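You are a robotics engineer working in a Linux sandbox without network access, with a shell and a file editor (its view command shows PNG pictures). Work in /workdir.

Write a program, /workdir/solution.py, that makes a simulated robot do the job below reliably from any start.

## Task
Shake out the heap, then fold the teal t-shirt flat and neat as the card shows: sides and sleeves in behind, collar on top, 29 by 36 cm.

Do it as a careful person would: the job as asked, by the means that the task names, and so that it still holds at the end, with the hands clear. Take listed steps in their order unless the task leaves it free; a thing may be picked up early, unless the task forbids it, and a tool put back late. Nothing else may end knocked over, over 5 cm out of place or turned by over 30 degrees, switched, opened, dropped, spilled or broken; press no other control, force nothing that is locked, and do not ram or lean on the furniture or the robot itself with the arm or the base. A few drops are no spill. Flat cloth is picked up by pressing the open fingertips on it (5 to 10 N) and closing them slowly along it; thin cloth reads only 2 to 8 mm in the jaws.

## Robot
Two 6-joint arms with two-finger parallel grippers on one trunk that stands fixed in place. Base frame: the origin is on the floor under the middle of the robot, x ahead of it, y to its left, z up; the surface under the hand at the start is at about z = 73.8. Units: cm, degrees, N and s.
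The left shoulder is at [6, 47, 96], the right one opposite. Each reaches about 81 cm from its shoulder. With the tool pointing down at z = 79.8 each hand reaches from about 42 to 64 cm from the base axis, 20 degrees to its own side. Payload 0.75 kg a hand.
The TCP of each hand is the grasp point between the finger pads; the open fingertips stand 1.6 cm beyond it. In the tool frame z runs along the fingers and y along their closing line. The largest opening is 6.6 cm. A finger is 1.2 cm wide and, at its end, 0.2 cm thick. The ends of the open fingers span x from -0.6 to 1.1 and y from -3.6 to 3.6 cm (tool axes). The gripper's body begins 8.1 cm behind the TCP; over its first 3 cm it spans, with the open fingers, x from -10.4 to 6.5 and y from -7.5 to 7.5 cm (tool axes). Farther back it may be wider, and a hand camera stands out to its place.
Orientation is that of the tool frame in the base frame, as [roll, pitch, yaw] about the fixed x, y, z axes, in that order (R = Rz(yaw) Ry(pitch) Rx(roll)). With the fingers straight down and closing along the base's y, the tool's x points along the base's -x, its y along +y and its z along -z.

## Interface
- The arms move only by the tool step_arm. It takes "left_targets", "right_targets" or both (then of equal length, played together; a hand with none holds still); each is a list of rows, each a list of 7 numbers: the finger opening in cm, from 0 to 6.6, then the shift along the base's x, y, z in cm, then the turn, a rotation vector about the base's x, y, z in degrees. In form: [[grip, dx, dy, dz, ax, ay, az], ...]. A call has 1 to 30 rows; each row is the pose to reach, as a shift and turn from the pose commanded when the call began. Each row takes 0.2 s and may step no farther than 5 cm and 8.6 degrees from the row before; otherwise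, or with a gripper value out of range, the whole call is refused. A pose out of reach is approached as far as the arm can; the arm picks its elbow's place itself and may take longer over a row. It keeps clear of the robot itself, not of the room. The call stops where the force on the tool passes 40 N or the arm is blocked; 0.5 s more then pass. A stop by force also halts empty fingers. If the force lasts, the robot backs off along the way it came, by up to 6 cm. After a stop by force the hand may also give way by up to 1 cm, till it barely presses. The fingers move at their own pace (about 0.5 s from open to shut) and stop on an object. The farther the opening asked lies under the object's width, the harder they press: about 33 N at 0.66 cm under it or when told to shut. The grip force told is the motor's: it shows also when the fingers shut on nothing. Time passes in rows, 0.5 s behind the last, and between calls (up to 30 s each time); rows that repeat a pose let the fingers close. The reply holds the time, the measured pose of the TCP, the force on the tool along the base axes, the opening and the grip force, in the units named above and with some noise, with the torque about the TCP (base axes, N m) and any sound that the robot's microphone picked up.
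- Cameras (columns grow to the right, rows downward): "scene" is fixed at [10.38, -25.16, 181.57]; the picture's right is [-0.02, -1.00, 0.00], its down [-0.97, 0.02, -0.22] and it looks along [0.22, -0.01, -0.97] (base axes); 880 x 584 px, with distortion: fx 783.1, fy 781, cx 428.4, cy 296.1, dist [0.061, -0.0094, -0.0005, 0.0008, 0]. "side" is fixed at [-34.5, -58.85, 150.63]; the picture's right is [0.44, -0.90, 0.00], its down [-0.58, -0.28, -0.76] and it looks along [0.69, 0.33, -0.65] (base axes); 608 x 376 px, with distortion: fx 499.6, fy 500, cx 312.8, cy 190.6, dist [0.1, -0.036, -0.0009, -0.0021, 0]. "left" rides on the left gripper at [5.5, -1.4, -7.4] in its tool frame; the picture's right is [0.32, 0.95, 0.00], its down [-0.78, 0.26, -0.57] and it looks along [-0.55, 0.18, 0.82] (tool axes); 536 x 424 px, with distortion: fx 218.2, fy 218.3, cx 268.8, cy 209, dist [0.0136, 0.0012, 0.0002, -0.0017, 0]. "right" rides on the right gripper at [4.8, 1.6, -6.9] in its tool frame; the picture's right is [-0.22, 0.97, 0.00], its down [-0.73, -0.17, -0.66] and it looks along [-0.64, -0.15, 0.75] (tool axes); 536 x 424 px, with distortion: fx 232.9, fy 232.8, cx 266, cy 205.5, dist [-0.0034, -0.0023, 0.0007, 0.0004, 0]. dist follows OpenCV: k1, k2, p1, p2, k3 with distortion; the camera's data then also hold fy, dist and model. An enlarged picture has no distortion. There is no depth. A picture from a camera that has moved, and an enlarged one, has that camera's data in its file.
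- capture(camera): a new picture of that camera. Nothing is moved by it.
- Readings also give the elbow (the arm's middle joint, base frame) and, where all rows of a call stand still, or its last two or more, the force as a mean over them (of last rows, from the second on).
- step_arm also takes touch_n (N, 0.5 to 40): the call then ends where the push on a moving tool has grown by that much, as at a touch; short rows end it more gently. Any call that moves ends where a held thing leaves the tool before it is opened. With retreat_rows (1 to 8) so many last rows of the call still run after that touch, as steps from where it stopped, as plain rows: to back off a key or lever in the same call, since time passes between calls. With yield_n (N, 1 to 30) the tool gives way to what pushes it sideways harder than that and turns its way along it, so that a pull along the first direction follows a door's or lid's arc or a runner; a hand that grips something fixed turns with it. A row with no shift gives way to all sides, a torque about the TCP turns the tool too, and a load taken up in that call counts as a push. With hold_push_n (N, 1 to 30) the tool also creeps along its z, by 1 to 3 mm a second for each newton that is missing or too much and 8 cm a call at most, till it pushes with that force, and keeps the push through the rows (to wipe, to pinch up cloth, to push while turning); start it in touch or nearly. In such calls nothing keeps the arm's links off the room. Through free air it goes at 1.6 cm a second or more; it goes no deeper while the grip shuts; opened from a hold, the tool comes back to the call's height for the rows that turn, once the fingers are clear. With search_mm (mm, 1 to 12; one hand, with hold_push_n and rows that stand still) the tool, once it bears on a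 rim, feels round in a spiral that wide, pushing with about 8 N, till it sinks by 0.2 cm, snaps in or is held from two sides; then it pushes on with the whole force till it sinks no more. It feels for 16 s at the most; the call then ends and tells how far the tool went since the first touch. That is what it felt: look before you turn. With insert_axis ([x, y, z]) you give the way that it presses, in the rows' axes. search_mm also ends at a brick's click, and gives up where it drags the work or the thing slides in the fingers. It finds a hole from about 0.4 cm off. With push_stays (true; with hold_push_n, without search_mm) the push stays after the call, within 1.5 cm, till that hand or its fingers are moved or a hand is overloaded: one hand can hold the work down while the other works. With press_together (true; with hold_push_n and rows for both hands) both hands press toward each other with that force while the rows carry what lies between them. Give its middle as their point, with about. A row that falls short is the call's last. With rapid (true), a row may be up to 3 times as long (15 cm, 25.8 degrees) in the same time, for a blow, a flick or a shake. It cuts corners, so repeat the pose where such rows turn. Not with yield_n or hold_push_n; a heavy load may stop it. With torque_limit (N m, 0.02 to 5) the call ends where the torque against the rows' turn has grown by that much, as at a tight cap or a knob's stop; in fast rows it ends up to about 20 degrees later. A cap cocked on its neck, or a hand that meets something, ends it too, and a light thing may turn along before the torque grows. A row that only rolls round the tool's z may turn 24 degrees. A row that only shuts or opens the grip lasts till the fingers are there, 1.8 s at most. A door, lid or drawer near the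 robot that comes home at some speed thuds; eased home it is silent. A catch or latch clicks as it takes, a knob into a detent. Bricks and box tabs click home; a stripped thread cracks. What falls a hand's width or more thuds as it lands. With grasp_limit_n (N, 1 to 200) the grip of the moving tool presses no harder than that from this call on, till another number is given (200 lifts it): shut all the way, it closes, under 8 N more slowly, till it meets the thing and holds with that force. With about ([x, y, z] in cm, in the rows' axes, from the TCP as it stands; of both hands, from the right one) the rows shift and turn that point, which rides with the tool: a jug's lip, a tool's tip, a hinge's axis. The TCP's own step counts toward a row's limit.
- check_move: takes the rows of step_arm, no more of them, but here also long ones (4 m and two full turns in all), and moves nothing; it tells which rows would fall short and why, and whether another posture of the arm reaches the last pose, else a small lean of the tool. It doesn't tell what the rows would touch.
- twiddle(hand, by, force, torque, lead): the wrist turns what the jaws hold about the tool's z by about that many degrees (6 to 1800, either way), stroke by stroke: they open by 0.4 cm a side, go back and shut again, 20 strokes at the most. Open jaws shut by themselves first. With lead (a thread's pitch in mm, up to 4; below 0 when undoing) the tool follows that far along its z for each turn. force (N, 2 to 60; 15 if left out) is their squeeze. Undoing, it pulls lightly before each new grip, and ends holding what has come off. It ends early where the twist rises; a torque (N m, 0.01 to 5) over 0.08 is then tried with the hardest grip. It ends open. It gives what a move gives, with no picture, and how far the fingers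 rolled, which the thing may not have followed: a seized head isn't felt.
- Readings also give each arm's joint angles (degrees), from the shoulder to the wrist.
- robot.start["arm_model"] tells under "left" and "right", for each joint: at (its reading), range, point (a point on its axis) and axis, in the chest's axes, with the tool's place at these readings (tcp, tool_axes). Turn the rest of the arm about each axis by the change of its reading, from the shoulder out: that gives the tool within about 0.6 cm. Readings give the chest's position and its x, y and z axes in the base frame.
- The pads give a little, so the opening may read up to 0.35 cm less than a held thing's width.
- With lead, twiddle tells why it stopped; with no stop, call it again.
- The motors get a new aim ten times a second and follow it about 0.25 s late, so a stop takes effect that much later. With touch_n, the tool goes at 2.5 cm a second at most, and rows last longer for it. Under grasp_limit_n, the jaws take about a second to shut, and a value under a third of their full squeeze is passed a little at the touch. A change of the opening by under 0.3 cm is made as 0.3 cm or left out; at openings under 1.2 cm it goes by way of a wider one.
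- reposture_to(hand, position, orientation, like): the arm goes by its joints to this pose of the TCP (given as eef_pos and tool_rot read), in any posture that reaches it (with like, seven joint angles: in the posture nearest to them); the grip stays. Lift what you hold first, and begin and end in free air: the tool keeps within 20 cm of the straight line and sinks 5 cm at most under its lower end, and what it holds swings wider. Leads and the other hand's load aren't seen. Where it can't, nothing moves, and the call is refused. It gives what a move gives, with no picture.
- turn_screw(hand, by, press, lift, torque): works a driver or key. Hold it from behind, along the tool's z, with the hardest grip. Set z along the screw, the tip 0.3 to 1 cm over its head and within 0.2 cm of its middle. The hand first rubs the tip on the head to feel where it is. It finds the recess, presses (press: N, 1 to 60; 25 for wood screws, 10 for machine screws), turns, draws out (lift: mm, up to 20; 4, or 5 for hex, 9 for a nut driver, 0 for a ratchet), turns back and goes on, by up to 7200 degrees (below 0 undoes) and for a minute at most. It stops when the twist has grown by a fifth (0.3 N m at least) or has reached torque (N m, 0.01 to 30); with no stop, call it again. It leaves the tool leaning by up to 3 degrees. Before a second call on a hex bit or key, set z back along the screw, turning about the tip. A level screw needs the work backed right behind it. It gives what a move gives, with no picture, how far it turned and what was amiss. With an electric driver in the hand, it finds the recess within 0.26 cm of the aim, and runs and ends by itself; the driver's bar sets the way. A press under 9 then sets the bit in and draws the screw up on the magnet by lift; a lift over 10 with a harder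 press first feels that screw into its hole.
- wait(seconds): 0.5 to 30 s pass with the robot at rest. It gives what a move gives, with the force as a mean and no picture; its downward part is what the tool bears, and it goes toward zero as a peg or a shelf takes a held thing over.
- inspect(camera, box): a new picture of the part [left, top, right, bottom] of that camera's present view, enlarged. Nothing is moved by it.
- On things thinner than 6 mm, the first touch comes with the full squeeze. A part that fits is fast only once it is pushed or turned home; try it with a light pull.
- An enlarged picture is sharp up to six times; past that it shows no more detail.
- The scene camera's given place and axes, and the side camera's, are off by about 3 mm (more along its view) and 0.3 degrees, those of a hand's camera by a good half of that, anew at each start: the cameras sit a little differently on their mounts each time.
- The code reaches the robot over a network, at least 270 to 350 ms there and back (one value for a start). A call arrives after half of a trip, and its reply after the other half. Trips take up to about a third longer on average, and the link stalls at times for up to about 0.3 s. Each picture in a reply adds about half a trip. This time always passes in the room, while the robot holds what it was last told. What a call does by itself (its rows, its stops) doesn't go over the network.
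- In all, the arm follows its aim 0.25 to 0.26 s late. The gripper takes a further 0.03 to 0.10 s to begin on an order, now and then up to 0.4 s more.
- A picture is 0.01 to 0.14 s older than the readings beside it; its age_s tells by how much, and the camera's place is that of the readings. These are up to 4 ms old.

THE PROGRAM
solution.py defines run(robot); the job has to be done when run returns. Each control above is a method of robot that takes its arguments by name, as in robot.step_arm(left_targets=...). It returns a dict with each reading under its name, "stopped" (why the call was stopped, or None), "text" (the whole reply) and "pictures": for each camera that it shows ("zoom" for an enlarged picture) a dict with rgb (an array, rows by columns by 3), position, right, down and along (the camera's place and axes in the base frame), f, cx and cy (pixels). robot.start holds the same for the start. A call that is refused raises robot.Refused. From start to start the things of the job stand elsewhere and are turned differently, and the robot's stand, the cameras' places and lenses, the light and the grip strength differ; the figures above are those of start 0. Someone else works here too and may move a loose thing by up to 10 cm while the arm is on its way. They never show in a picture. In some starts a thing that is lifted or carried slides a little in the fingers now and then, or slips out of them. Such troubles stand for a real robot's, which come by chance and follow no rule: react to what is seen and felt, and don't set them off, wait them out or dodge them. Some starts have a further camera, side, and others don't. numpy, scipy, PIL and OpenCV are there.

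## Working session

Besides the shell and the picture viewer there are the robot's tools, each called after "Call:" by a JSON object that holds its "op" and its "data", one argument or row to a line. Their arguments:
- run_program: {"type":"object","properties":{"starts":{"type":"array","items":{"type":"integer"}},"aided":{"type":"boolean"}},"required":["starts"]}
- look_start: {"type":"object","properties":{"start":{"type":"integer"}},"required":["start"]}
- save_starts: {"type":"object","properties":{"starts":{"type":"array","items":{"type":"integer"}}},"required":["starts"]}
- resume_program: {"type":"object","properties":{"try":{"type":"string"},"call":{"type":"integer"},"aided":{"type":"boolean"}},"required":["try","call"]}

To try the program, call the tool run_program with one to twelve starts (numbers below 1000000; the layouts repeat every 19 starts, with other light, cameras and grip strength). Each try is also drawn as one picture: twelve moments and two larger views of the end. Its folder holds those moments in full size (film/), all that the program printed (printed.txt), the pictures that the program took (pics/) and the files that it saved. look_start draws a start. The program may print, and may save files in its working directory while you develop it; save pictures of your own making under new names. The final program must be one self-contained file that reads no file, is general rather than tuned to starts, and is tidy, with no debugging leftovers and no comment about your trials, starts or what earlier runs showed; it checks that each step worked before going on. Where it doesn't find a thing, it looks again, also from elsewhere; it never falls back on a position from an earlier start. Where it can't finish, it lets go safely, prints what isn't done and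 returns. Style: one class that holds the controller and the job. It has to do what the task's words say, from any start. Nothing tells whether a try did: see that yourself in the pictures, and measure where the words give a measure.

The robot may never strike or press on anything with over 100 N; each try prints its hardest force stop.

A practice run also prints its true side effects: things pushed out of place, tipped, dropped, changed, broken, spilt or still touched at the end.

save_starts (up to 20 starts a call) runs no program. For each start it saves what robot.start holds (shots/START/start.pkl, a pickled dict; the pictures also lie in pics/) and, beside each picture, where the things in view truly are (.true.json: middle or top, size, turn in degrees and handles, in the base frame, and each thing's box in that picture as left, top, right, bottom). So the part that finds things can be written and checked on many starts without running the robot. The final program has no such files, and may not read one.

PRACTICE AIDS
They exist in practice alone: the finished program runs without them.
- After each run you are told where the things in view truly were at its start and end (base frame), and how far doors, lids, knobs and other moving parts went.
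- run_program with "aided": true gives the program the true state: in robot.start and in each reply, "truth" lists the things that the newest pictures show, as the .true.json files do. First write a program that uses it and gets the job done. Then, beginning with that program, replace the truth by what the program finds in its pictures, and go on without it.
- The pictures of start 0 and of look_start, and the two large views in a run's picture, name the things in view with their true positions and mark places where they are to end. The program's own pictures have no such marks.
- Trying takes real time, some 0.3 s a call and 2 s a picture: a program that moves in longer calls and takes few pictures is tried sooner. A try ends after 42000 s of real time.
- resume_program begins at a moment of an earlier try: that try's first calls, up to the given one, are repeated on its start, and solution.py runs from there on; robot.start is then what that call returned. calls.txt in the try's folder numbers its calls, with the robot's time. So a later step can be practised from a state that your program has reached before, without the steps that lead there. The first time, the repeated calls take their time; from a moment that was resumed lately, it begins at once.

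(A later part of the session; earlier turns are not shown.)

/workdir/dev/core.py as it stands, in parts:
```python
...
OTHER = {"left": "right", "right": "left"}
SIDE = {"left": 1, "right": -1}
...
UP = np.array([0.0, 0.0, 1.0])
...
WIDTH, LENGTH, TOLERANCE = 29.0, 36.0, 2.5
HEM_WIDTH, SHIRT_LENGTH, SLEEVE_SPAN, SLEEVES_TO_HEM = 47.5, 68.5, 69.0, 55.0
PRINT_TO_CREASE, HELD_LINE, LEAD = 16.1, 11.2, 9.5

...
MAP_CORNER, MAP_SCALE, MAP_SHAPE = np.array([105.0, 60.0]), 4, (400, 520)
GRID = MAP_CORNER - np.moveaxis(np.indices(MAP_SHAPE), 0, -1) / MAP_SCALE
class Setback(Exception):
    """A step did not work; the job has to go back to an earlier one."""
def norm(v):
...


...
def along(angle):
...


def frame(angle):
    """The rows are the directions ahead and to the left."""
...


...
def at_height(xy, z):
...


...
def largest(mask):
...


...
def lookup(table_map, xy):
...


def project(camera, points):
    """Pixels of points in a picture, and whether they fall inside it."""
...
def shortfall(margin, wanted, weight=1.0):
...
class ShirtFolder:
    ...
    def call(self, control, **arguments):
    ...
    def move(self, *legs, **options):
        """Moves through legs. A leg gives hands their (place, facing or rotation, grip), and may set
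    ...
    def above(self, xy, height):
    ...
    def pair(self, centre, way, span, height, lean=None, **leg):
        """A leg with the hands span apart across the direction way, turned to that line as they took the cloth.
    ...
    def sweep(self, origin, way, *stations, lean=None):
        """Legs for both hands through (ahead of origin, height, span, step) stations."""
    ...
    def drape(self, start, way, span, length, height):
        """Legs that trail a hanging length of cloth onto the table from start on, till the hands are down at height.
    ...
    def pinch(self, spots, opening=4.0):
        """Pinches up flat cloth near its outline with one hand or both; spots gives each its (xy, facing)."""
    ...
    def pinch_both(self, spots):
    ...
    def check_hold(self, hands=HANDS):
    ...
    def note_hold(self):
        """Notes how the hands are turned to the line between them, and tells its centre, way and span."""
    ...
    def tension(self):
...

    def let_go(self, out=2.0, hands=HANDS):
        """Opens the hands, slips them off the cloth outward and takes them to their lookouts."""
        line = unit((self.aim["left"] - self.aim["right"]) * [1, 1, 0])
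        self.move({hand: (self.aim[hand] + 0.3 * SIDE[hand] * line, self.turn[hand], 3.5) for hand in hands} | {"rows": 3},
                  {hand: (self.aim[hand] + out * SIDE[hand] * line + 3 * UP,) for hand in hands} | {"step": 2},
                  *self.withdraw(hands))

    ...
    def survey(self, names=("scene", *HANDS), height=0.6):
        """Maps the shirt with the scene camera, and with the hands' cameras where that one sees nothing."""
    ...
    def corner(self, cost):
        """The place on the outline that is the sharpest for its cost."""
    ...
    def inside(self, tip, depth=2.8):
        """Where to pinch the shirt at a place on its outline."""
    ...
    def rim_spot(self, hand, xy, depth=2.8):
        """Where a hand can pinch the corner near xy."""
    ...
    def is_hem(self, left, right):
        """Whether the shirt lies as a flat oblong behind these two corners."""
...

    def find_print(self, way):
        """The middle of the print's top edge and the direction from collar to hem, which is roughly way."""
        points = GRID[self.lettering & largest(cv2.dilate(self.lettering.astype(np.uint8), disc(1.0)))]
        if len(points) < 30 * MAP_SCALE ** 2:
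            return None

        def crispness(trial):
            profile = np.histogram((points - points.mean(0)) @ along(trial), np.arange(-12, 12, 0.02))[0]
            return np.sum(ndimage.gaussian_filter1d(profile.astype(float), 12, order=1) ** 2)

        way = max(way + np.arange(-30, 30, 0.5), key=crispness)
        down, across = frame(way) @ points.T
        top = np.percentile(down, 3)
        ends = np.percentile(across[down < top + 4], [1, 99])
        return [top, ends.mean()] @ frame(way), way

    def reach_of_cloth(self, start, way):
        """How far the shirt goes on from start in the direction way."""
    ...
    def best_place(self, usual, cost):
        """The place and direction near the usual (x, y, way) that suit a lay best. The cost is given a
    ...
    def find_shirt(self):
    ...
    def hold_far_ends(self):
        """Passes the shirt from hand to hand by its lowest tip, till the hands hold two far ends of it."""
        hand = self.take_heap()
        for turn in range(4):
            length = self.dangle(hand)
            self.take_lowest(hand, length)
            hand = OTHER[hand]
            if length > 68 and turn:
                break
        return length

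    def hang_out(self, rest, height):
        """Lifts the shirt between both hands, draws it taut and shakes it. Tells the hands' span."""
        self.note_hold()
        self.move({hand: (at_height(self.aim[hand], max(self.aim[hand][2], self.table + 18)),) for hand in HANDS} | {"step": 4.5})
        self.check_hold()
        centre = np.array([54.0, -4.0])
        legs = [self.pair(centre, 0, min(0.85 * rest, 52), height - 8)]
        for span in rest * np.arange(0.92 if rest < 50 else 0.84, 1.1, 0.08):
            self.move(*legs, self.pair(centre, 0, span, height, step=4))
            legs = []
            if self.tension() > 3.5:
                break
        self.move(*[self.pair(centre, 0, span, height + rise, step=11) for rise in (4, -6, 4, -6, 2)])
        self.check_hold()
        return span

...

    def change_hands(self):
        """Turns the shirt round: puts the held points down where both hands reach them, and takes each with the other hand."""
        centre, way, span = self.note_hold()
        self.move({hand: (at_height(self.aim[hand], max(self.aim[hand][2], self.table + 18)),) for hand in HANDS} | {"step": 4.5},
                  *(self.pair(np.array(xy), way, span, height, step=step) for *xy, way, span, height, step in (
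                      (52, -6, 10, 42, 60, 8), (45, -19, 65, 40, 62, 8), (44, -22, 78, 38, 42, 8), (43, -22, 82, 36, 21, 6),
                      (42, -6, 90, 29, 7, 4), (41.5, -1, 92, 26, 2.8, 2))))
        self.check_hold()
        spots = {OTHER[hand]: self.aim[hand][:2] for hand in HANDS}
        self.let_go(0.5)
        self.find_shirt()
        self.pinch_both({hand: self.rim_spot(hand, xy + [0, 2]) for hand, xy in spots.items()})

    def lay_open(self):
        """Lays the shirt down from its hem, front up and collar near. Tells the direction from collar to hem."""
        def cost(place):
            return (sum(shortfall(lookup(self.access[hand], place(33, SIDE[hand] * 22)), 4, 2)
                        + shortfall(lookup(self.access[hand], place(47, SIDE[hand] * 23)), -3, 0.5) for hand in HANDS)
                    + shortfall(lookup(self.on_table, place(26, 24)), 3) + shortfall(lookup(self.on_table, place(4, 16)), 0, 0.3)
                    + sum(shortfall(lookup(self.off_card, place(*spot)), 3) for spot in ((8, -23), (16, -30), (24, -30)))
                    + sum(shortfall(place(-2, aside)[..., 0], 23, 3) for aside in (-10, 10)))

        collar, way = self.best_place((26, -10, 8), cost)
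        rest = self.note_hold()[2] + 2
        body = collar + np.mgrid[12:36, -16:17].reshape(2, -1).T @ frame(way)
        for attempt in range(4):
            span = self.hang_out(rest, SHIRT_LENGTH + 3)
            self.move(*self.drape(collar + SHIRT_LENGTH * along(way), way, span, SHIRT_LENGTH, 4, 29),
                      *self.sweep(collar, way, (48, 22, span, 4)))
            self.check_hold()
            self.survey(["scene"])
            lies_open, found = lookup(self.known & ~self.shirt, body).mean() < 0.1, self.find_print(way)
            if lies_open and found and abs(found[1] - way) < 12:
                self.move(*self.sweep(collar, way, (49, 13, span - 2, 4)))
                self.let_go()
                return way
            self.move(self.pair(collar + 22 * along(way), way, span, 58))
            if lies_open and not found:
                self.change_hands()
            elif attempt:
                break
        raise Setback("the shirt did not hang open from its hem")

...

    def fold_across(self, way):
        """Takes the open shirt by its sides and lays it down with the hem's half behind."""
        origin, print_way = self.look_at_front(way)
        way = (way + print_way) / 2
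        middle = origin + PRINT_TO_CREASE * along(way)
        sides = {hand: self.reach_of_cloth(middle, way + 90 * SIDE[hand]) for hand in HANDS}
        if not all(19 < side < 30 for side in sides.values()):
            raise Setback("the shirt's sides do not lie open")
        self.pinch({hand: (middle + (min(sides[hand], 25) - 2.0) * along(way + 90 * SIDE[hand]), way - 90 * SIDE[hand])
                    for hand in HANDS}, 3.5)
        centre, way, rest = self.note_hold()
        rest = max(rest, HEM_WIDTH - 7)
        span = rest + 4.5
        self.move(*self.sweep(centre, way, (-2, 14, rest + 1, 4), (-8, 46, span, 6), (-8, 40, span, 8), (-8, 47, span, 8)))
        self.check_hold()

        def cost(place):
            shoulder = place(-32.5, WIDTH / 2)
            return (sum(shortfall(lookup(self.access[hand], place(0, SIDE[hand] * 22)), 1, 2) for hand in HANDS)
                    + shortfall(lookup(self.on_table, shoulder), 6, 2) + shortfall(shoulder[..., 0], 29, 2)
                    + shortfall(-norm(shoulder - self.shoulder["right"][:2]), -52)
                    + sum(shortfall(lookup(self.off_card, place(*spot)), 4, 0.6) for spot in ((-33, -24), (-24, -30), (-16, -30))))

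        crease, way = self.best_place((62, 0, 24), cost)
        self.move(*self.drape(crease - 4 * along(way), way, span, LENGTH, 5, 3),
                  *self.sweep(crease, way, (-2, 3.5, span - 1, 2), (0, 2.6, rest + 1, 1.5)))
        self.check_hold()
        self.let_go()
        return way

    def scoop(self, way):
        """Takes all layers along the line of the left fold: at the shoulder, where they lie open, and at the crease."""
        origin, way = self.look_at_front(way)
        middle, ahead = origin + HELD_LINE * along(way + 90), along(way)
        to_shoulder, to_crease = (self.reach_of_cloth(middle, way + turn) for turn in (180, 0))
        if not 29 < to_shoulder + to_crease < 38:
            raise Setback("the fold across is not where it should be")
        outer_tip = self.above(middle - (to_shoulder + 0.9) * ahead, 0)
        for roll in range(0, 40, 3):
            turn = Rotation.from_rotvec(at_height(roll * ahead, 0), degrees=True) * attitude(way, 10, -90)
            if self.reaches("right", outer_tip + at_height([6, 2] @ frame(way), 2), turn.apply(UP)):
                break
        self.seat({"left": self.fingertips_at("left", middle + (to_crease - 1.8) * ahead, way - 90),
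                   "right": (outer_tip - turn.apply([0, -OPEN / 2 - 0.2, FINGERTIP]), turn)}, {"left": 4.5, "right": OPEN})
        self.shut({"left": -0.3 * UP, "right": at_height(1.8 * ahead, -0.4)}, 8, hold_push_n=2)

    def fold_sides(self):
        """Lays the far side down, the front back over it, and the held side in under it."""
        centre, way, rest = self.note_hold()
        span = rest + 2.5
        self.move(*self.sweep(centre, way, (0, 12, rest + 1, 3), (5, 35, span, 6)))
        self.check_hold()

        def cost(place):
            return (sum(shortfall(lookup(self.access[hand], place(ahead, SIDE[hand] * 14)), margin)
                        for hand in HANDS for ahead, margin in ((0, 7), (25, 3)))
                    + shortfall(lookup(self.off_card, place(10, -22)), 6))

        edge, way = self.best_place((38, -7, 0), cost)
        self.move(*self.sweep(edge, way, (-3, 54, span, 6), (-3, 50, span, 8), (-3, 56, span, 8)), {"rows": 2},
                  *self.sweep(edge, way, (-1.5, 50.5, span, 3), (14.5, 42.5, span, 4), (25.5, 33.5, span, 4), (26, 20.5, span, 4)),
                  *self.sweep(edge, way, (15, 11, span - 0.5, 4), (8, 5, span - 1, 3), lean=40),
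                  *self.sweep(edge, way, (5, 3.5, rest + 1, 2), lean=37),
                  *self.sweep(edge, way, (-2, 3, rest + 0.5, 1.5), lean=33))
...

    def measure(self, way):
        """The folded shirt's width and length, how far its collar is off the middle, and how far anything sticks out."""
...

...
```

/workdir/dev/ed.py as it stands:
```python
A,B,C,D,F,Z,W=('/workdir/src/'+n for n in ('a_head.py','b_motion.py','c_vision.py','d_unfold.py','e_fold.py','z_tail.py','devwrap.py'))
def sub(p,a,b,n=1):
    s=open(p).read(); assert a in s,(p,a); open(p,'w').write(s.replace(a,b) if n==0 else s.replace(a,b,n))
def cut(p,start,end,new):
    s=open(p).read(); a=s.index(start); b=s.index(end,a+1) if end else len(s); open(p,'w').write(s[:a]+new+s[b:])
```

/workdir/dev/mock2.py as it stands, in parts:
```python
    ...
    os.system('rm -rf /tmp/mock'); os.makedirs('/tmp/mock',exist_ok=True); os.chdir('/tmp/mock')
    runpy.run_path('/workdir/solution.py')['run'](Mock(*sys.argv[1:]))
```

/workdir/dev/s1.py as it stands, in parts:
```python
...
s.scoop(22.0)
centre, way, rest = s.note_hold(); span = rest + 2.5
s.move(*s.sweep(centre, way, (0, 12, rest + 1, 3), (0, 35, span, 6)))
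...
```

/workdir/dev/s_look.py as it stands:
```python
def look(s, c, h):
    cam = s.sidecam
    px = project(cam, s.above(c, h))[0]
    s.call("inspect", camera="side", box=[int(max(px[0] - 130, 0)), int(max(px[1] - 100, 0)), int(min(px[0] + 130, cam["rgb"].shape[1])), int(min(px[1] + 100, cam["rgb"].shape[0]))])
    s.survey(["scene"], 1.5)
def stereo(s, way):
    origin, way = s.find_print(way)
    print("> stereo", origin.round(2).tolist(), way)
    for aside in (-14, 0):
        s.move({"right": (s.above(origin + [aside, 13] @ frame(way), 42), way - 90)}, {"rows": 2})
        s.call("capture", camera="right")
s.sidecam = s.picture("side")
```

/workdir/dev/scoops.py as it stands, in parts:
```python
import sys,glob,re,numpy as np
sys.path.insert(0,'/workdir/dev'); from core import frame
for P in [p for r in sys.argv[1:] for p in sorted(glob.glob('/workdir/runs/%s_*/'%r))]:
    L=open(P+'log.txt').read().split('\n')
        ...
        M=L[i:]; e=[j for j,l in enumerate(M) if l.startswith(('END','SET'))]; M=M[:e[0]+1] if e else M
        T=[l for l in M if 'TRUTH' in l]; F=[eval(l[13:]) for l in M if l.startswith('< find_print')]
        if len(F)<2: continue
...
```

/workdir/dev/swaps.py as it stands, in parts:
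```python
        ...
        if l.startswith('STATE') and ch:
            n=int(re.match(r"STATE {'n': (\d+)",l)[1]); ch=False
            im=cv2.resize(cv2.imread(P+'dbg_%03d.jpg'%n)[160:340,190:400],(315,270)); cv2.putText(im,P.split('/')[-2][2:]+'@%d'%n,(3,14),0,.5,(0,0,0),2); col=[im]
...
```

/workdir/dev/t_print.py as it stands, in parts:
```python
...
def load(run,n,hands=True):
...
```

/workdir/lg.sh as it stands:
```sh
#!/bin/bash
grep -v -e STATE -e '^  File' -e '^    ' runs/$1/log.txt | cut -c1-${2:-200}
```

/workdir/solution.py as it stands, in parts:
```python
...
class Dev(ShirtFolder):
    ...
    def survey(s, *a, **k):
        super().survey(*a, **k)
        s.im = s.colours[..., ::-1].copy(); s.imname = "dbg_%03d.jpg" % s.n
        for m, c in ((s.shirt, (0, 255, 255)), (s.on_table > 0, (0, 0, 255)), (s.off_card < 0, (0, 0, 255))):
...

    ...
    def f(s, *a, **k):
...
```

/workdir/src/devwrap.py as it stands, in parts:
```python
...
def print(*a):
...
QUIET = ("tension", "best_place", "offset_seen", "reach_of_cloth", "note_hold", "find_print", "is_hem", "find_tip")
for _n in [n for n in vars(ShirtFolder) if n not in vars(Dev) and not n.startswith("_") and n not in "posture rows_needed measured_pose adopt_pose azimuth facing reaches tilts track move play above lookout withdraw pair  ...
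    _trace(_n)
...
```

```bash
cd /workdir && cp -r src src_038 && python3 - <<'E'
import sys; sys.path.insert(0,'dev')
from ed import *
sub(A,"PRINT_TO_CREASE, HELD_LINE, LEAD = 16.1, 11.2, 9.5","PRINT_TO_CREASE, HELD_LINE, FRONT, LEAD = 16.1, 12.0, 25.0, 9.5")
cut(D,"    def hang_out(","    def change_hands(",'''    def hang_out(self, span, height):
        """Lifts the shirt between both hands, draws it taut from that span on and shakes it. Tells the taut span."""
        self.note_hold()
        self.move({hand: (at_height(self.aim[hand], max(self.aim[hand][2], self.table + 18)),) for hand in HANDS} | {"step": 4.5})
        self.check_hold()
        centre = np.array([54.0, -4.0])
        self.move(self.pair(centre, 0, min(0.93 * span, 52), height - 8), self.pair(centre, 0, span, height, step=4))
        while span < 78 and self.tension() < 3.5:
            self.check_hold()
            span *= 1.085
            self.move(self.pair(centre, 0, span, height, step=4))
        self.move(*[self.pair(centre, 0, span, height + rise, step=11) for rise in (4, -6, 4, -6, 2)])
        self.check_hold()
        return span

    def spread(self, span, length):
        """Lays the shirt down from two held points, flat at its lower end.
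        Tells the direction of the lay and where the held points were left."""
        def cost(place):
            return (sum(shortfall(lookup(self.access[hand], place(0, SIDE[hand] * 23)), 3) for hand in HANDS)
                    + sum(shortfall(lookup(self.off_card, place(ahead, -25)), 5, 0.6) for ahead in (8, 16, 24)))

        edge, way = self.best_place((35, -6, 0), cost)
        span = self.hang_out(span, length + 6)
        ends = {}
        for hand in HANDS:
            free = GRID[self.access[hand] > 5]
            ends[hand] = free[norm(free - edge - [37, SIDE[hand] * 0.44 * span] @ frame(way)).argmin()]
        self.move(*self.drape(edge - 6 * along(way), way, span, length, length - 33),
                  *({hand: (self.above(ends[hand] + ahead * along(way), height),) for hand in HANDS} | {"step": 3}
                    for ahead, height in ((2, 9), (0, 2.8))))
        self.check_hold()
        self.let_go(1.0)
        self.find_shirt()
        return way, ends

    def hold_hem(self, span, length=SLEEVES_TO_HEM):
        """Spreads the held shirt, and takes it anew by a free tip, till each hand can take a corner of the hem."""
        for _ in range(4):
            way, ends = self.spread(span, length)
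            low = min(end @ along(way) for end in ends.values()) - 12
            left, right, tip = (self.corner(lambda places: pull * places @ along(way + aside) + shortfall(-places @ along(way), -low, 0.02))
                                for pull, aside in ((0.025, -40), (0.025, 40), (0.01, 0)))
            if self.is_hem(left, right):
                return self.pinch_both({"left": self.inside(left), "right": self.inside(right)})
            if tip @ along(way) > low + 1:
                break
            hand, other = sorted(HANDS, key=lambda hand: norm(ends[hand] - tip))
            self.pinch_both({hand: self.rim_spot(hand, tip), other: self.rim_spot(other, ends[other], 1.5)})
            span, length = 0.84 * SLEEVE_SPAN, SLEEVES_TO_HEM
        raise Setback("the hem's corners did not come free")

''')
sub(D,"self.rim_spot(hand, xy + [0, 2])","self.rim_spot(hand, xy + [0, 2], 1.2)")
sub(D,'''till the hands hold two far ends of it."""''','''till the hands hold two far ends of it.
        Tells a span at which it is not yet taut."""''')
sub(D,"                break\n        return length\n","                break\n        return 0.84 * (min(length, 78) - 2)\n")
cut(D,"    def lay_open(",None,'''    def find_fold_line(self, way):
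        """If the shirt lies open and front up: where each hand takes it for the fold across, as (xy, facing)."""
        found = self.find_print(way)
        if not found or abs(found[1] - way) > 12:
            return None
        way = (way + found[1]) / 2
        middle = found[0] + PRINT_TO_CREASE * along(way)
        sides = {hand: self.reach_of_cloth(middle, way + 90 * SIDE[hand]) for hand in HANDS}
        if not -4.5 < sum(sides.values()) - HEM_WIDTH < 8 or abs(sides["left"] - sides["right"]) > 6:
            return None
        return {hand: (middle + (min(sides[hand], 25) - 2.0) * along(way + 90 * SIDE[hand]), way - 90 * SIDE[hand]) for hand in HANDS}

    def lay_open(self):
        """Lays the shirt down from its hem till it lies open, front up and collar near. Tells where to take it next."""
        def cost(place):
            return (sum(shortfall(lookup(self.access[hand], place(33, SIDE[hand] * 22)), 4, 2)
                        + shortfall(lookup(self.access[hand], place(47, SIDE[hand] * 23)), -3, 0.5) for hand in HANDS)
                    + shortfall(lookup(self.on_table, place(26, 24)), 3) + shortfall(lookup(self.on_table, place(4, 16)), 0, 0.3)
                    + sum(shortfall(lookup(self.off_card, place(*spot)), 3) for spot in ((8, -23), (16, -30), (24, -30)))
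                    + sum(shortfall(place(-2, aside)[..., 0], 23, 3) for aside in (-10, 10)))

        collar, way = self.best_place((26, -10, 8), cost)
        chest = collar + np.mgrid[18:28, -6:7].reshape(2, -1).T @ frame(way)
        for _ in range(4):
            span = self.hang_out(HEM_WIDTH - 7.5, SHIRT_LENGTH + 3)
            self.move(*self.drape(collar - 3.5 * along(way), way, span, SHIRT_LENGTH, 27.5), *self.sweep(collar, way, (49, 22, span, 4)))
            self.check_hold()
            self.survey(["scene"])
            if self.shows_print() or lookup(self.known, chest).mean() < 0.9:
                self.move(*self.sweep(collar, way, (50, 13, span - 2, 4)))
                self.let_go()
                self.find_shirt()
                spots, front_up = self.find_fold_line(way), self.shows_print()
                if spots:
                    return spots
                tips = {hand: self.corner(lambda places: 0.03 * places @ along(way - 55 * SIDE[hand])) for hand in HANDS}
                self.pinch_both({hand: self.rim_spot(hand, tips[hand]) for hand in HANDS})
                self.hold_hem(self.note_hold()[2], SLEEVES_TO_HEM + 4)
                if front_up:
                    continue
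            else:
                self.move(self.pair(collar + 22 * along(way), way, span, 58))
            self.change_hands()
        raise Setback("the shirt did not come to lie open")
''')
sub(C,"    def find_print(",'''    def shows_print(self):
        return self.lettering.sum() > 8 * MAP_SCALE ** 2

    def find_print(''')
cut(F,"    def fold_across(","        centre, way, rest",'''    def fold_across(self, spots):
        """Takes the open shirt by its sides and lays it down with the hem's half behind. Tells the direction from collar to crease."""
        self.pinch(spots, 3.5)
''')
sub(F,'self.shoulder["right"][:2]), -52)','self.shoulder["right"][:2]), -60)')
sub(F,"4, 0.6) for spot in ((-33, -24), (-24, -30), (-16, -30))))","3, 1.5) for spot in ((-41, -24), (-33, -26), (-24, -30), (-16, -30))))")
sub(F,"self.drape(crease - 4 * along(way), way, span, LENGTH, 5, 3)","self.drape(crease - 45 * along(way), way, span, LENGTH + 1.5, 4.5)")
sub(F,"at_height(1.8 * ahead, -0.4)}, 8, hold_push_n=2)","at_height(3.0 * ahead, -0.7)}, 8, hold_push_n=4)")
cut(F,"    def fold_sides(","    def measure(",'''    def lay_sides(self, edge, way, span, fronts):
        """Trails the far side onto the table, then turns the front back over it; the held side slips in under it.
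        fronts says how much cloth each hand is to keep on top. Tells by how much more it is, as far as that is seen."""
        def leg(station, step):
            stations = {hand: station(fronts[hand]) for hand in HANDS}
            return {hand: self.sweep(edge, way, (*stations[hand], step))[0][hand] for hand in HANDS} | {"step": step}

        self.move(*self.sweep(edge, way, *[(-9, height, span, 7) for height in (55, 51, 57)]), {"rows": 2},
                  *self.sweep(edge, way, (-9, 51, span, 4), (3, 45.5, span, 4), (16, 37, span, 4)),
                  leg(lambda front: (50 - front, front + 3, span), 3))
        self.move(leg(lambda front: (26.5 - 1.5 * (front - FRONT) - 15, 14, span), 3.5),
                  leg(lambda front: (2 * (FRONT - front), 3, span - 1), 2.5))
        self.check_hold()
        self.survey(["scene"], 1.5)
        excess = {}
        for hand in HANDS:
            start = (0.85 * self.aim[hand] + 0.15 * self.aim[OTHER[hand]])[:2] + 16 * along(way)
            reach = self.reach_of_cloth(start, way)
            if reach and lookup(self.known, start + (reach + 1) * along(way)) > 0.5:
                excess[hand] = reach + 16 - FRONT
        return {hand: excess.get(hand, excess.get(OTHER[hand], 0.0)) for hand in HANDS}

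    def fold_sides(self):
        """Folds both sides in behind, again if the width comes out wrong. Tells the direction from collar to crease."""
        centre, way, rest = self.note_hold()
        span = rest + 2.5
        self.move(*self.sweep(centre, way, (0, 12, rest + 1, 3), (0, 35, span, 6)))
        self.check_hold()

        def cost(place):
            return (sum(shortfall(lookup(self.access[hand], place(ahead, SIDE[hand] * 14)), margin)
                        for hand in HANDS for ahead, margin in ((0, 7), (25, 3)))
                    + shortfall(lookup(self.off_card, place(10, -22)), 6))

        edge, way = self.best_place((37, -8, 0), cost)
        fronts = dict.fromkeys(HANDS, FRONT)
        for attempt in range(3):
            excess = self.lay_sides(edge, way, span, fronts)
            if attempt == 2 or max(map(abs, excess.values())) < 1.5:
                break
            fronts = {hand: np.clip(fronts[hand] - excess[hand], FRONT - 5, FRONT + 4) for hand in HANDS}
            self.move(*self.sweep(edge, way, (8, 25, span, 6)))
        self.let_go(6.0, rise=1.0)
        return way + 90

''')
sub(F,"26.5 - 1.5 * (front - FRONT) - 15","11.5 + 1.5 * (FRONT - front)")
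sub(B,"def let_go(self, out=2.0, hands=HANDS):","def let_go(self, out=2.0, hands=HANDS, rise=3.0):")
sub(B,"line + 3 * UP,)","line + rise * UP,)")
sub(W,'"posture rows_needed','"shows_print posture rows_needed')
E
cat dev/s_look.py - > dev/s1.py <<'E'
s.scoop(22.0)
way = s.fold_sides()
print("END", np.round(s.measure(way), 1), round(s.truth["top_z"] - s.table, 1))
s.call("capture", camera="side")
E
cat > show.sh <<'E'
#!/bin/bash
r=$(basename $(ls -d runs/$1_*)); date; python3 dev/scoops.py $1; grep -e '^[<>] lay_sides' -e '!!' runs/$r/log.txt | cut -c1-250
n() { ls runs/$r/cap*$1* | tail -$2 | sed 's/.*cap_\(...\).*/\1/'; }
python3 dev/endv.py $r $(n scene ${2:-2}) $(n ${3:-right} 1)
E
chmod +x show.sh; python3 build.py dev dev/s1.py 035_start8 98 && python3 dev/mock2.py 038_start8 98 | head; grep lay_sides /tmp/mock/log.txt
```

```text
END [35.5 33.5 -2.3 11.3] 4.4
> lay_sides [40.0, -10.0] 10.0 26.81 {'left': 25.0, 'right': 25.0}
< lay_sides {'left': 0.0, 'right': 0.0}
```

Call:
{"op": "resume_program", "data": {
  "try": "035_start8",
  "call": 98,
  "aided": true
}}

```text
start 8: the program ran to its end; ended at 270 s after 23 calls; force stops 0; side effects: none; picture: runs/039_start8/film.png
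truly, at the start (base frame, cm): teal t-shirt middle [36.6, -7.2, 77.5], its own corners (two of the hem, then the upper outer ends) [[29.8, -0.7, 73.5], [38.7, -6.8, 73.2], [21.9, -9.5, 74.2], [36.6, 1.9, 73.2]], the middle of its top edge [41.4, -17.6, 73.5], 12% lying open; folding card middle [32.0, -56.7, 82.9], turned -118.0 degrees
truly, at the end (base frame, cm): teal t-shirt middle [49.0, -4.8, 74.4], its own corners (two of the hem, then the upper outer ends) [[61.1, -20.8, 73.2], [46.1, -21.7, 73.2], [52.2, -6.4, 73.8], [47.2, -9.0, 73.2]], the middle of its top edge [50.3, -20.5, 74.2], 28% lying open; folding card middle [32.0, -56.7, 82.9], turned -118.0 degrees
END [30.7 33.   0.5  0.2] 4.6
```

```bash
cd /workdir && ./show.sh 039 4 side
```

```text
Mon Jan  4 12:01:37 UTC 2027
039_start8   hem-tcp   0.3 neck -17.9  1.0| z 74.9>74.5 Fz  4.1> 3.6 w 0.45 g33 >0.42 | hem before -14.0 -15.7 after -19.5 -19.5 top0 77.2 END [30.7 33.   0.5  0.2] 4.6
> lay_sides [40.0, -10.0] 10.0 26.08 {'left': 25.0, 'right': 25.0}
< lay_sides {'left': 0.0, 'right': 0.0}
```

View /workdir/view/a.png

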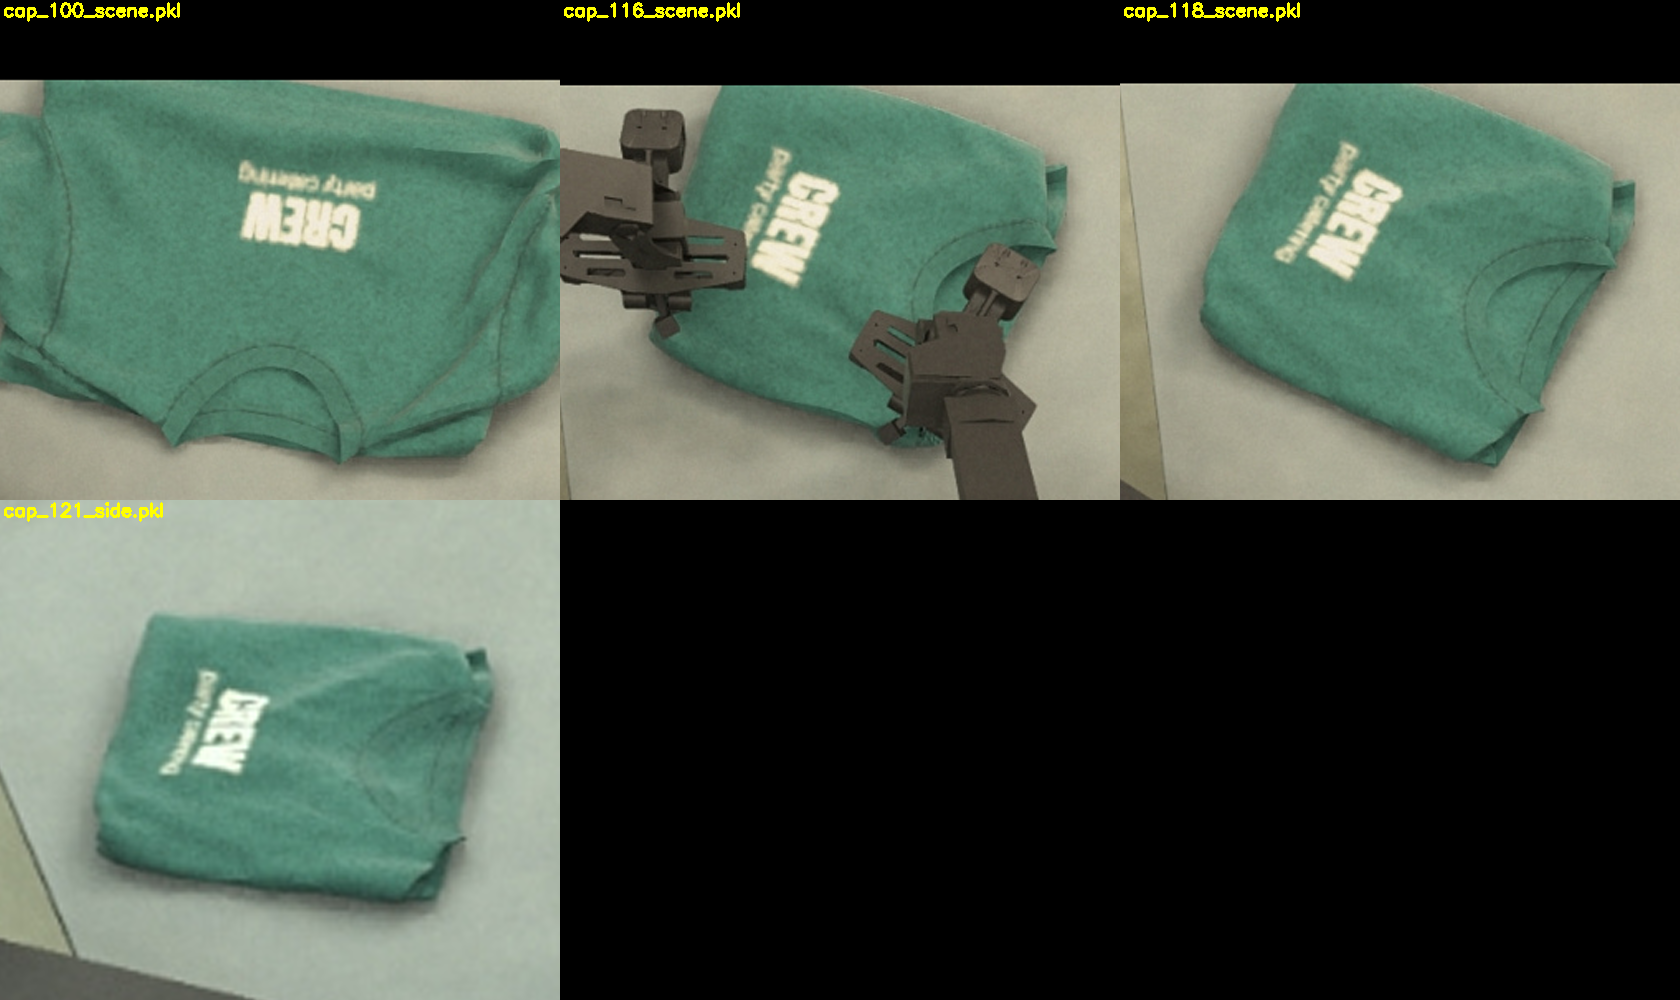

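```bash
cd /workdir && cat > dev/crease.py <<'E'
"""half folds: print-to-crease and print-to-shoulder at several lines, from the debug maps"""
import sys,glob,re; sys.path.insert(0,'/workdir/dev')
from core import *
ims=[]
for P in [p for r in sys.argv[1:] for p in sorted(glob.glob('/workdir/runs/%s_*/'%r))]:
    L=open(P+'log.txt').read().split('\n'); c=re.search(r'PRINT_TO_CREASE.*= ([\d.]+)',open(P+'solution.py').read())[1]
    for i in [i for i,l in enumerate(L) if l.startswith('> scoop')]:
        M=L[i:i+9]; F=[eval(l[13:]) for l in M if l.startswith('< find_print')]
        if not F: continue
        n=int([re.match(r"STATE {'n': (\d+)",l)[1] for l in M if l.startswith('STATE')][0]); im=cv2.imread(P+'dbg_%03d.jpg'%n).astype(int)
        m=(im[...,1]-im[...,2]>25)|((im[...,1]-im[...,0]>70)); m=ndimage.binary_fill_holes(largest(m)); m=ndimage.binary_opening(m,iterations=1)
        o,w=F[0]; pts=(GRID[m]-o)@frame(w).T; f=lambda a,g:g(pts[abs(pts[:,1]-a)<1,0]) if (abs(pts[:,1]-a)<1).any() else 0
        end=[l for l in L[i:] if l.startswith(('END','SET'))][:1]
        print('%-12s c %s crease %4.1f %4.1f %4.1f  tips %5.1f shoulder %5.1f len %4.1f'%(P.split('/')[-2],c,f(-12,max),f(0,max),f(12,max),pts[abs(pts[:,1])<10,0].min(),f(12,min),f(0,max)-pts[abs(pts[:,1])<10,0].min()),*[e[:40] for e in end])
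        g=o+np.moveaxis(np.mgrid[-26:24:.2,-36:36:.2],0,-1)@frame(w); v=cv2.remap(im.astype(np.uint8),((MAP_CORNER-g)*4)[...,::-1].astype(np.float32),None,cv2.INTER_LINEAR); cv2.putText(v,P.split('/')[-2],(3,14),0,.5,(0,0,255),2); ims.append(v)
while len(ims)%5: ims.append(ims[0]*0)
cv2.imwrite('/workdir/view/a.png',np.vstack([np.hstack(ims[i:i+5]) for i in range(0,len(ims),5)]))
E
python3 dev/crease.py 031 032 033 035
```

```text
031_start0   c 15.7 crease 15.8 16.0 16.6  tips -19.3 shoulder -17.2 len 35.3
032_start0   c 16.0 crease 16.7 17.0 17.5  tips -19.8 shoulder -17.6 len 36.8
033_start12  c 15.4 crease 12.1 12.5 12.8  tips -21.8 shoulder -21.8 len 34.4 END [27.1 36.1 -0.2  0.2] 3.8 285
033_start15  c 15.4 crease 13.6 14.2 15.3  tips -19.4 shoulder -17.3 len 33.7 END [30.7 33.8 -0.3  0.5] 4.2 384
033_start3   c 15.4 crease 13.7 15.0 15.2  tips -19.3 shoulder -17.8 len 34.4 END [30.1 36.5 -2.   0.2] 4.8 352
033_start5   c 15.4 crease 13.8 15.3 16.3  tips -19.7 shoulder -17.1 len 35.0 END [29.9 36.9 -0.6  0.6] 5.4 474
033_start7   c 15.4 crease 15.1 15.3 14.0  tips -20.3 shoulder -17.6 len 35.5 END [27.9 35.9 -1.5  1. ] 5.5 520
033_start9   c 15.4 crease 13.7 14.3 14.7  tips -20.8 shoulder -20.0 len 35.1 END [29.1 35.7  0.3  0.6] 6.2 324
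035_start0   c 15.8 crease 16.0 17.0 17.8  tips -19.9 shoulder -18.5 len 36.9 END [35.  46.7 -0.3  7.2] 5.1 217
035_start13  c 15.8 crease 12.7 14.0 14.0  tips -21.4 shoulder -20.7 len 35.3 SET 284 stopped in row 4 (left hand): th
035_start2   c 15.8 crease 14.1 14.6 14.8  tips -19.5 shoulder -18.6 len 34.2 END [34.2 34.5 -1.6  2.4] 4.3 408
035_start35  c 15.8 crease 13.8 14.4 14.9  tips -20.6 shoulder -18.1 len 35.0 END [27.1 36.3 -0.3  1.3] 4.6 245
035_start4   c 15.8 crease 16.1 17.4 18.8  tips -19.0 shoulder -15.9 len 36.5 END [29.  44.1 -0.6  0.7] 6.6 300
035_start6   c 15.8 crease 30.1 14.5 15.0  tips -19.9 shoulder -18.9 len 34.5 SET 304 stopped in row 4 (left hand): th
035_start8   c 15.8 crease 14.8 15.2 15.1  tips -19.9 shoulder -17.9 len 35.1 END [32.6 34.8 -1.4  2.4] 5.8 264
```

View /workdir/view/a.png

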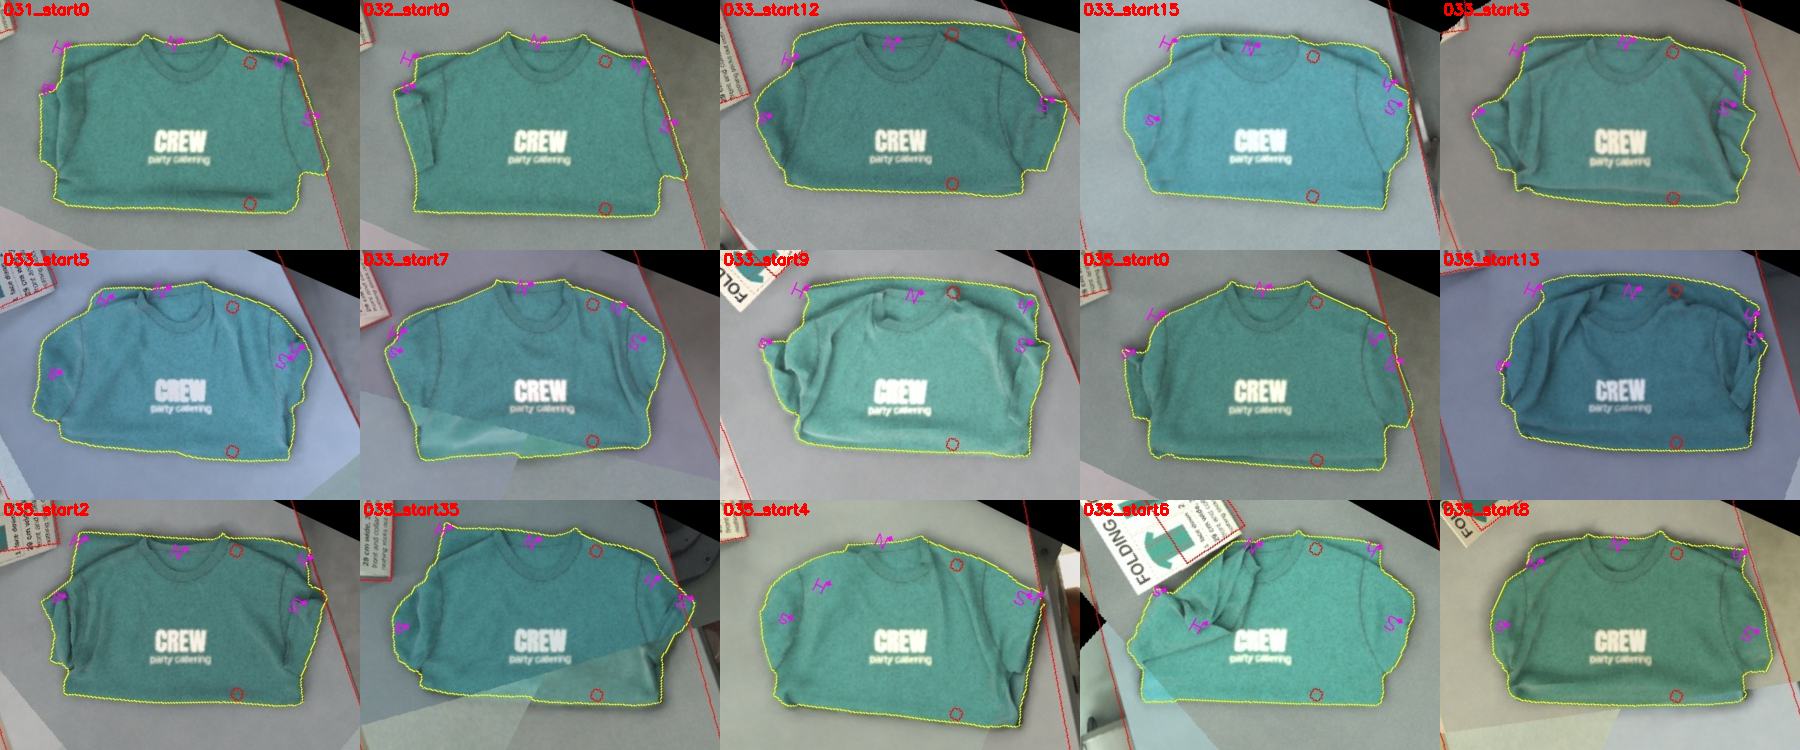

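```bash
cd /workdir && python3 - <<'E'
import sys,pickle; sys.path.insert(0,'dev')
from core import *
def cap(f):
    rd,truth,st,cam=pickle.load(open(f,'rb')); cam['rgb']=cv2.imdecode(cam['rgb'],1)
    for k in ("position","right","down","along"): cam[k]=np.asarray(cam[k],float)
    return st,cam,truth
import glob,re
out=[]
for r,n,h in (('039',100,1.0),('037',138,2.8),('038',140,2.8),('039',118,2.8)):
    P='runs/%s_start8/'%r; F=[eval(l[13:]) for l in open(P+'log.txt') if l.startswith('< find_print')]; o,w=F[0] if n==100 else F[-1]
    st,cam,tr=cap(P+'cap_%03d_scene.pkl'%n); g=o+np.moveaxis(np.mgrid[-24:20:.1,-22:22:.1],0,-1)@frame(w)
    v=cv2.remap(cam['rgb'],project(cam,at_height(g,st['table']+h))[0].astype(np.float32),None,cv2.INTER_CUBIC); v[40::50,::5]=255; out.append(v); print(st['table'],((np.array(tr['corners']+[tr['neck']])[:,:2]-o)@frame(w).T).round(1).tolist())
l=cap('runs/039_start8/cap_119_left.pkl')[1]['rgb']; r=cap('runs/039_start8/cap_120_right.pkl')[1]['rgb']
d=cv2.imread('runs/039_start8/dbg_116.jpg')[100:320,150:370]
cv2.imwrite('view/a.png',np.vstack([np.hstack(out),np.hstack([cv2.resize(l[90:222,130:328],(660,440),interpolation=cv2.INTER_CUBIC),cv2.resize(r[:240,176:536],(660,440),interpolation=cv2.INTER_CUBIC),cv2.resize(d,(440,440))])]))
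E
./lg.sh 039_start8 185 | grep step_arm
```

```text
73.091 [[13.0, -21.7], [14.0, 24.7], [-16.2, 24.9], [-17.2, -17.1], [-17.9, 1.0]]
73.091 [[-14.7, -17.2], [14.0, -15.1], [9.1, 13.5], [-17.4, 10.7], [-18.6, 0.4]]
73.091 [[-16.4, -22.6], [14.9, -17.9], [8.0, 14.1], [-20.5, 10.2], [-18.8, -1.1]]
73.091 [[-18.0, -15.5], [12.7, -11.1], [9.1, 14.8], [-19.6, 13.5], [-18.6, -0.0]]
#103 step_arm 3/7 t=235.1 | l [58.5 6.7 79.5] e[-1.1 -0.5 1.0] F[-1.4 0.5 0.9] w4.40 g0 | r [33.9 -5.1 79.9] e[-0.2 0.3 0.4] F[0.5 0.3 1.1] w6.60 g0
#106 step_arm 3/11 t=237.8 | l [57.3 6.5 76.4] e[-1.0 -0.2 0.8] F[-1.3 0.4 0.8] w4.40 g0 | r [34.4 -6.0 76.8] e[-0.4 0.3 0.4] F[0.1 1.0 0.4] w6.60 g0
#107 step_arm 20/31 t=240.2 | l [59.1 6.2 75.1] e[0.7 -0.6 -1.3] F[-3.6 2.9 2.8] w4.40 g0 | r [34.7 -6.5 74.9] e[-0.1 -0.1 -1.9] F[-7.7 -9.8 14.0] w6.60 g0
#108 step_arm 20/51 t=242.7 | l [58.9 6.3 75.0] e[0.5 -0.5 -0.1] F[-1.5 1.3 7.2] w4.40 g0 | r [34.7 -6.5 74.9] e[-0.1 -0.1 -0.0] F[-0.7 -2.0 4.1] w6.60 g0
#109 step_arm 34/85 t=246.1 | l [58.5 5.9 75.0] e[-0.4 -0.4 0.0] F[-2.2 1.0 4.1] w0.53 g8 | r [37.5 -4.8 74.5] e[0.1 0.4 -0.0] F[-1.6 -2.1 3.6] w0.45 g33
#110 step_arm 17/102 t=247.6 | l [58.1 6.3 77.4] e[-0.4 0.4 -2.5] F[2.5 -3.3 -1.5] w0.50 g8 | r [37.4 -5.5 77.7] e[-0.2 -0.6 -1.8] F[1.3 1.1 -1.6] w0.45 g33
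#111 step_arm 15/117 t=249.1 | l [58.0 6.5 77.3] e[-0.5 0.6 -2.7] F[1.8 -1.6 -1.8] w0.47 g13
#112 step_arm 15/131 t=250.6 | l [58.0 6.5 77.3] e[-0.6 0.6 -2.7] F[1.5 -1.3 -2.0] w0.40 g33
#113 step_arm 28/159 t=253.5 | l [59.6 5.6 104.9] e[-0.1 -0.8 -3.2] F[-1.1 -1.4 -1.2] w0.40 g33 | r [37.5 -5.4 106.3] e[1.1 -0.0 -1.8] F[3.0 2.0 -2.2] w0.45 g33
#114 step_arm 51/210 t=259.4 | l [62.4 7.4 100.1] e[0.1 0.3 -1.0] F[-4.0 1.5 -2.2] w0.38 g33 | r [66.9 -18.2 100.4] e[0.0 0.3 -0.7] F[-3.0 -0.6 -1.4] w0.45 g33
#115 step_arm 39/248 t=262.8 | l [38.8 3.2 75.8] e[0.9 0.8 -0.3] F[3.8 -2.2 7.5] w0.38 g33 | r [42.3 -22.4 75.5] e[0.1 -0.0 -0.6] F[2.6 2.8 1.2] w0.42 g32
#117 step_arm 35/288 t=267.7 | l [48.4 44.5 116.7] e[0.4 0.5 -0.4] F[-2.7 -0.5 -2.3] w6.55 g0 | r [48.6 -52.0 117.1] e[0.6 0.0 -0.0] F[-3.0 0.3 -3.4] w6.60 g0
```

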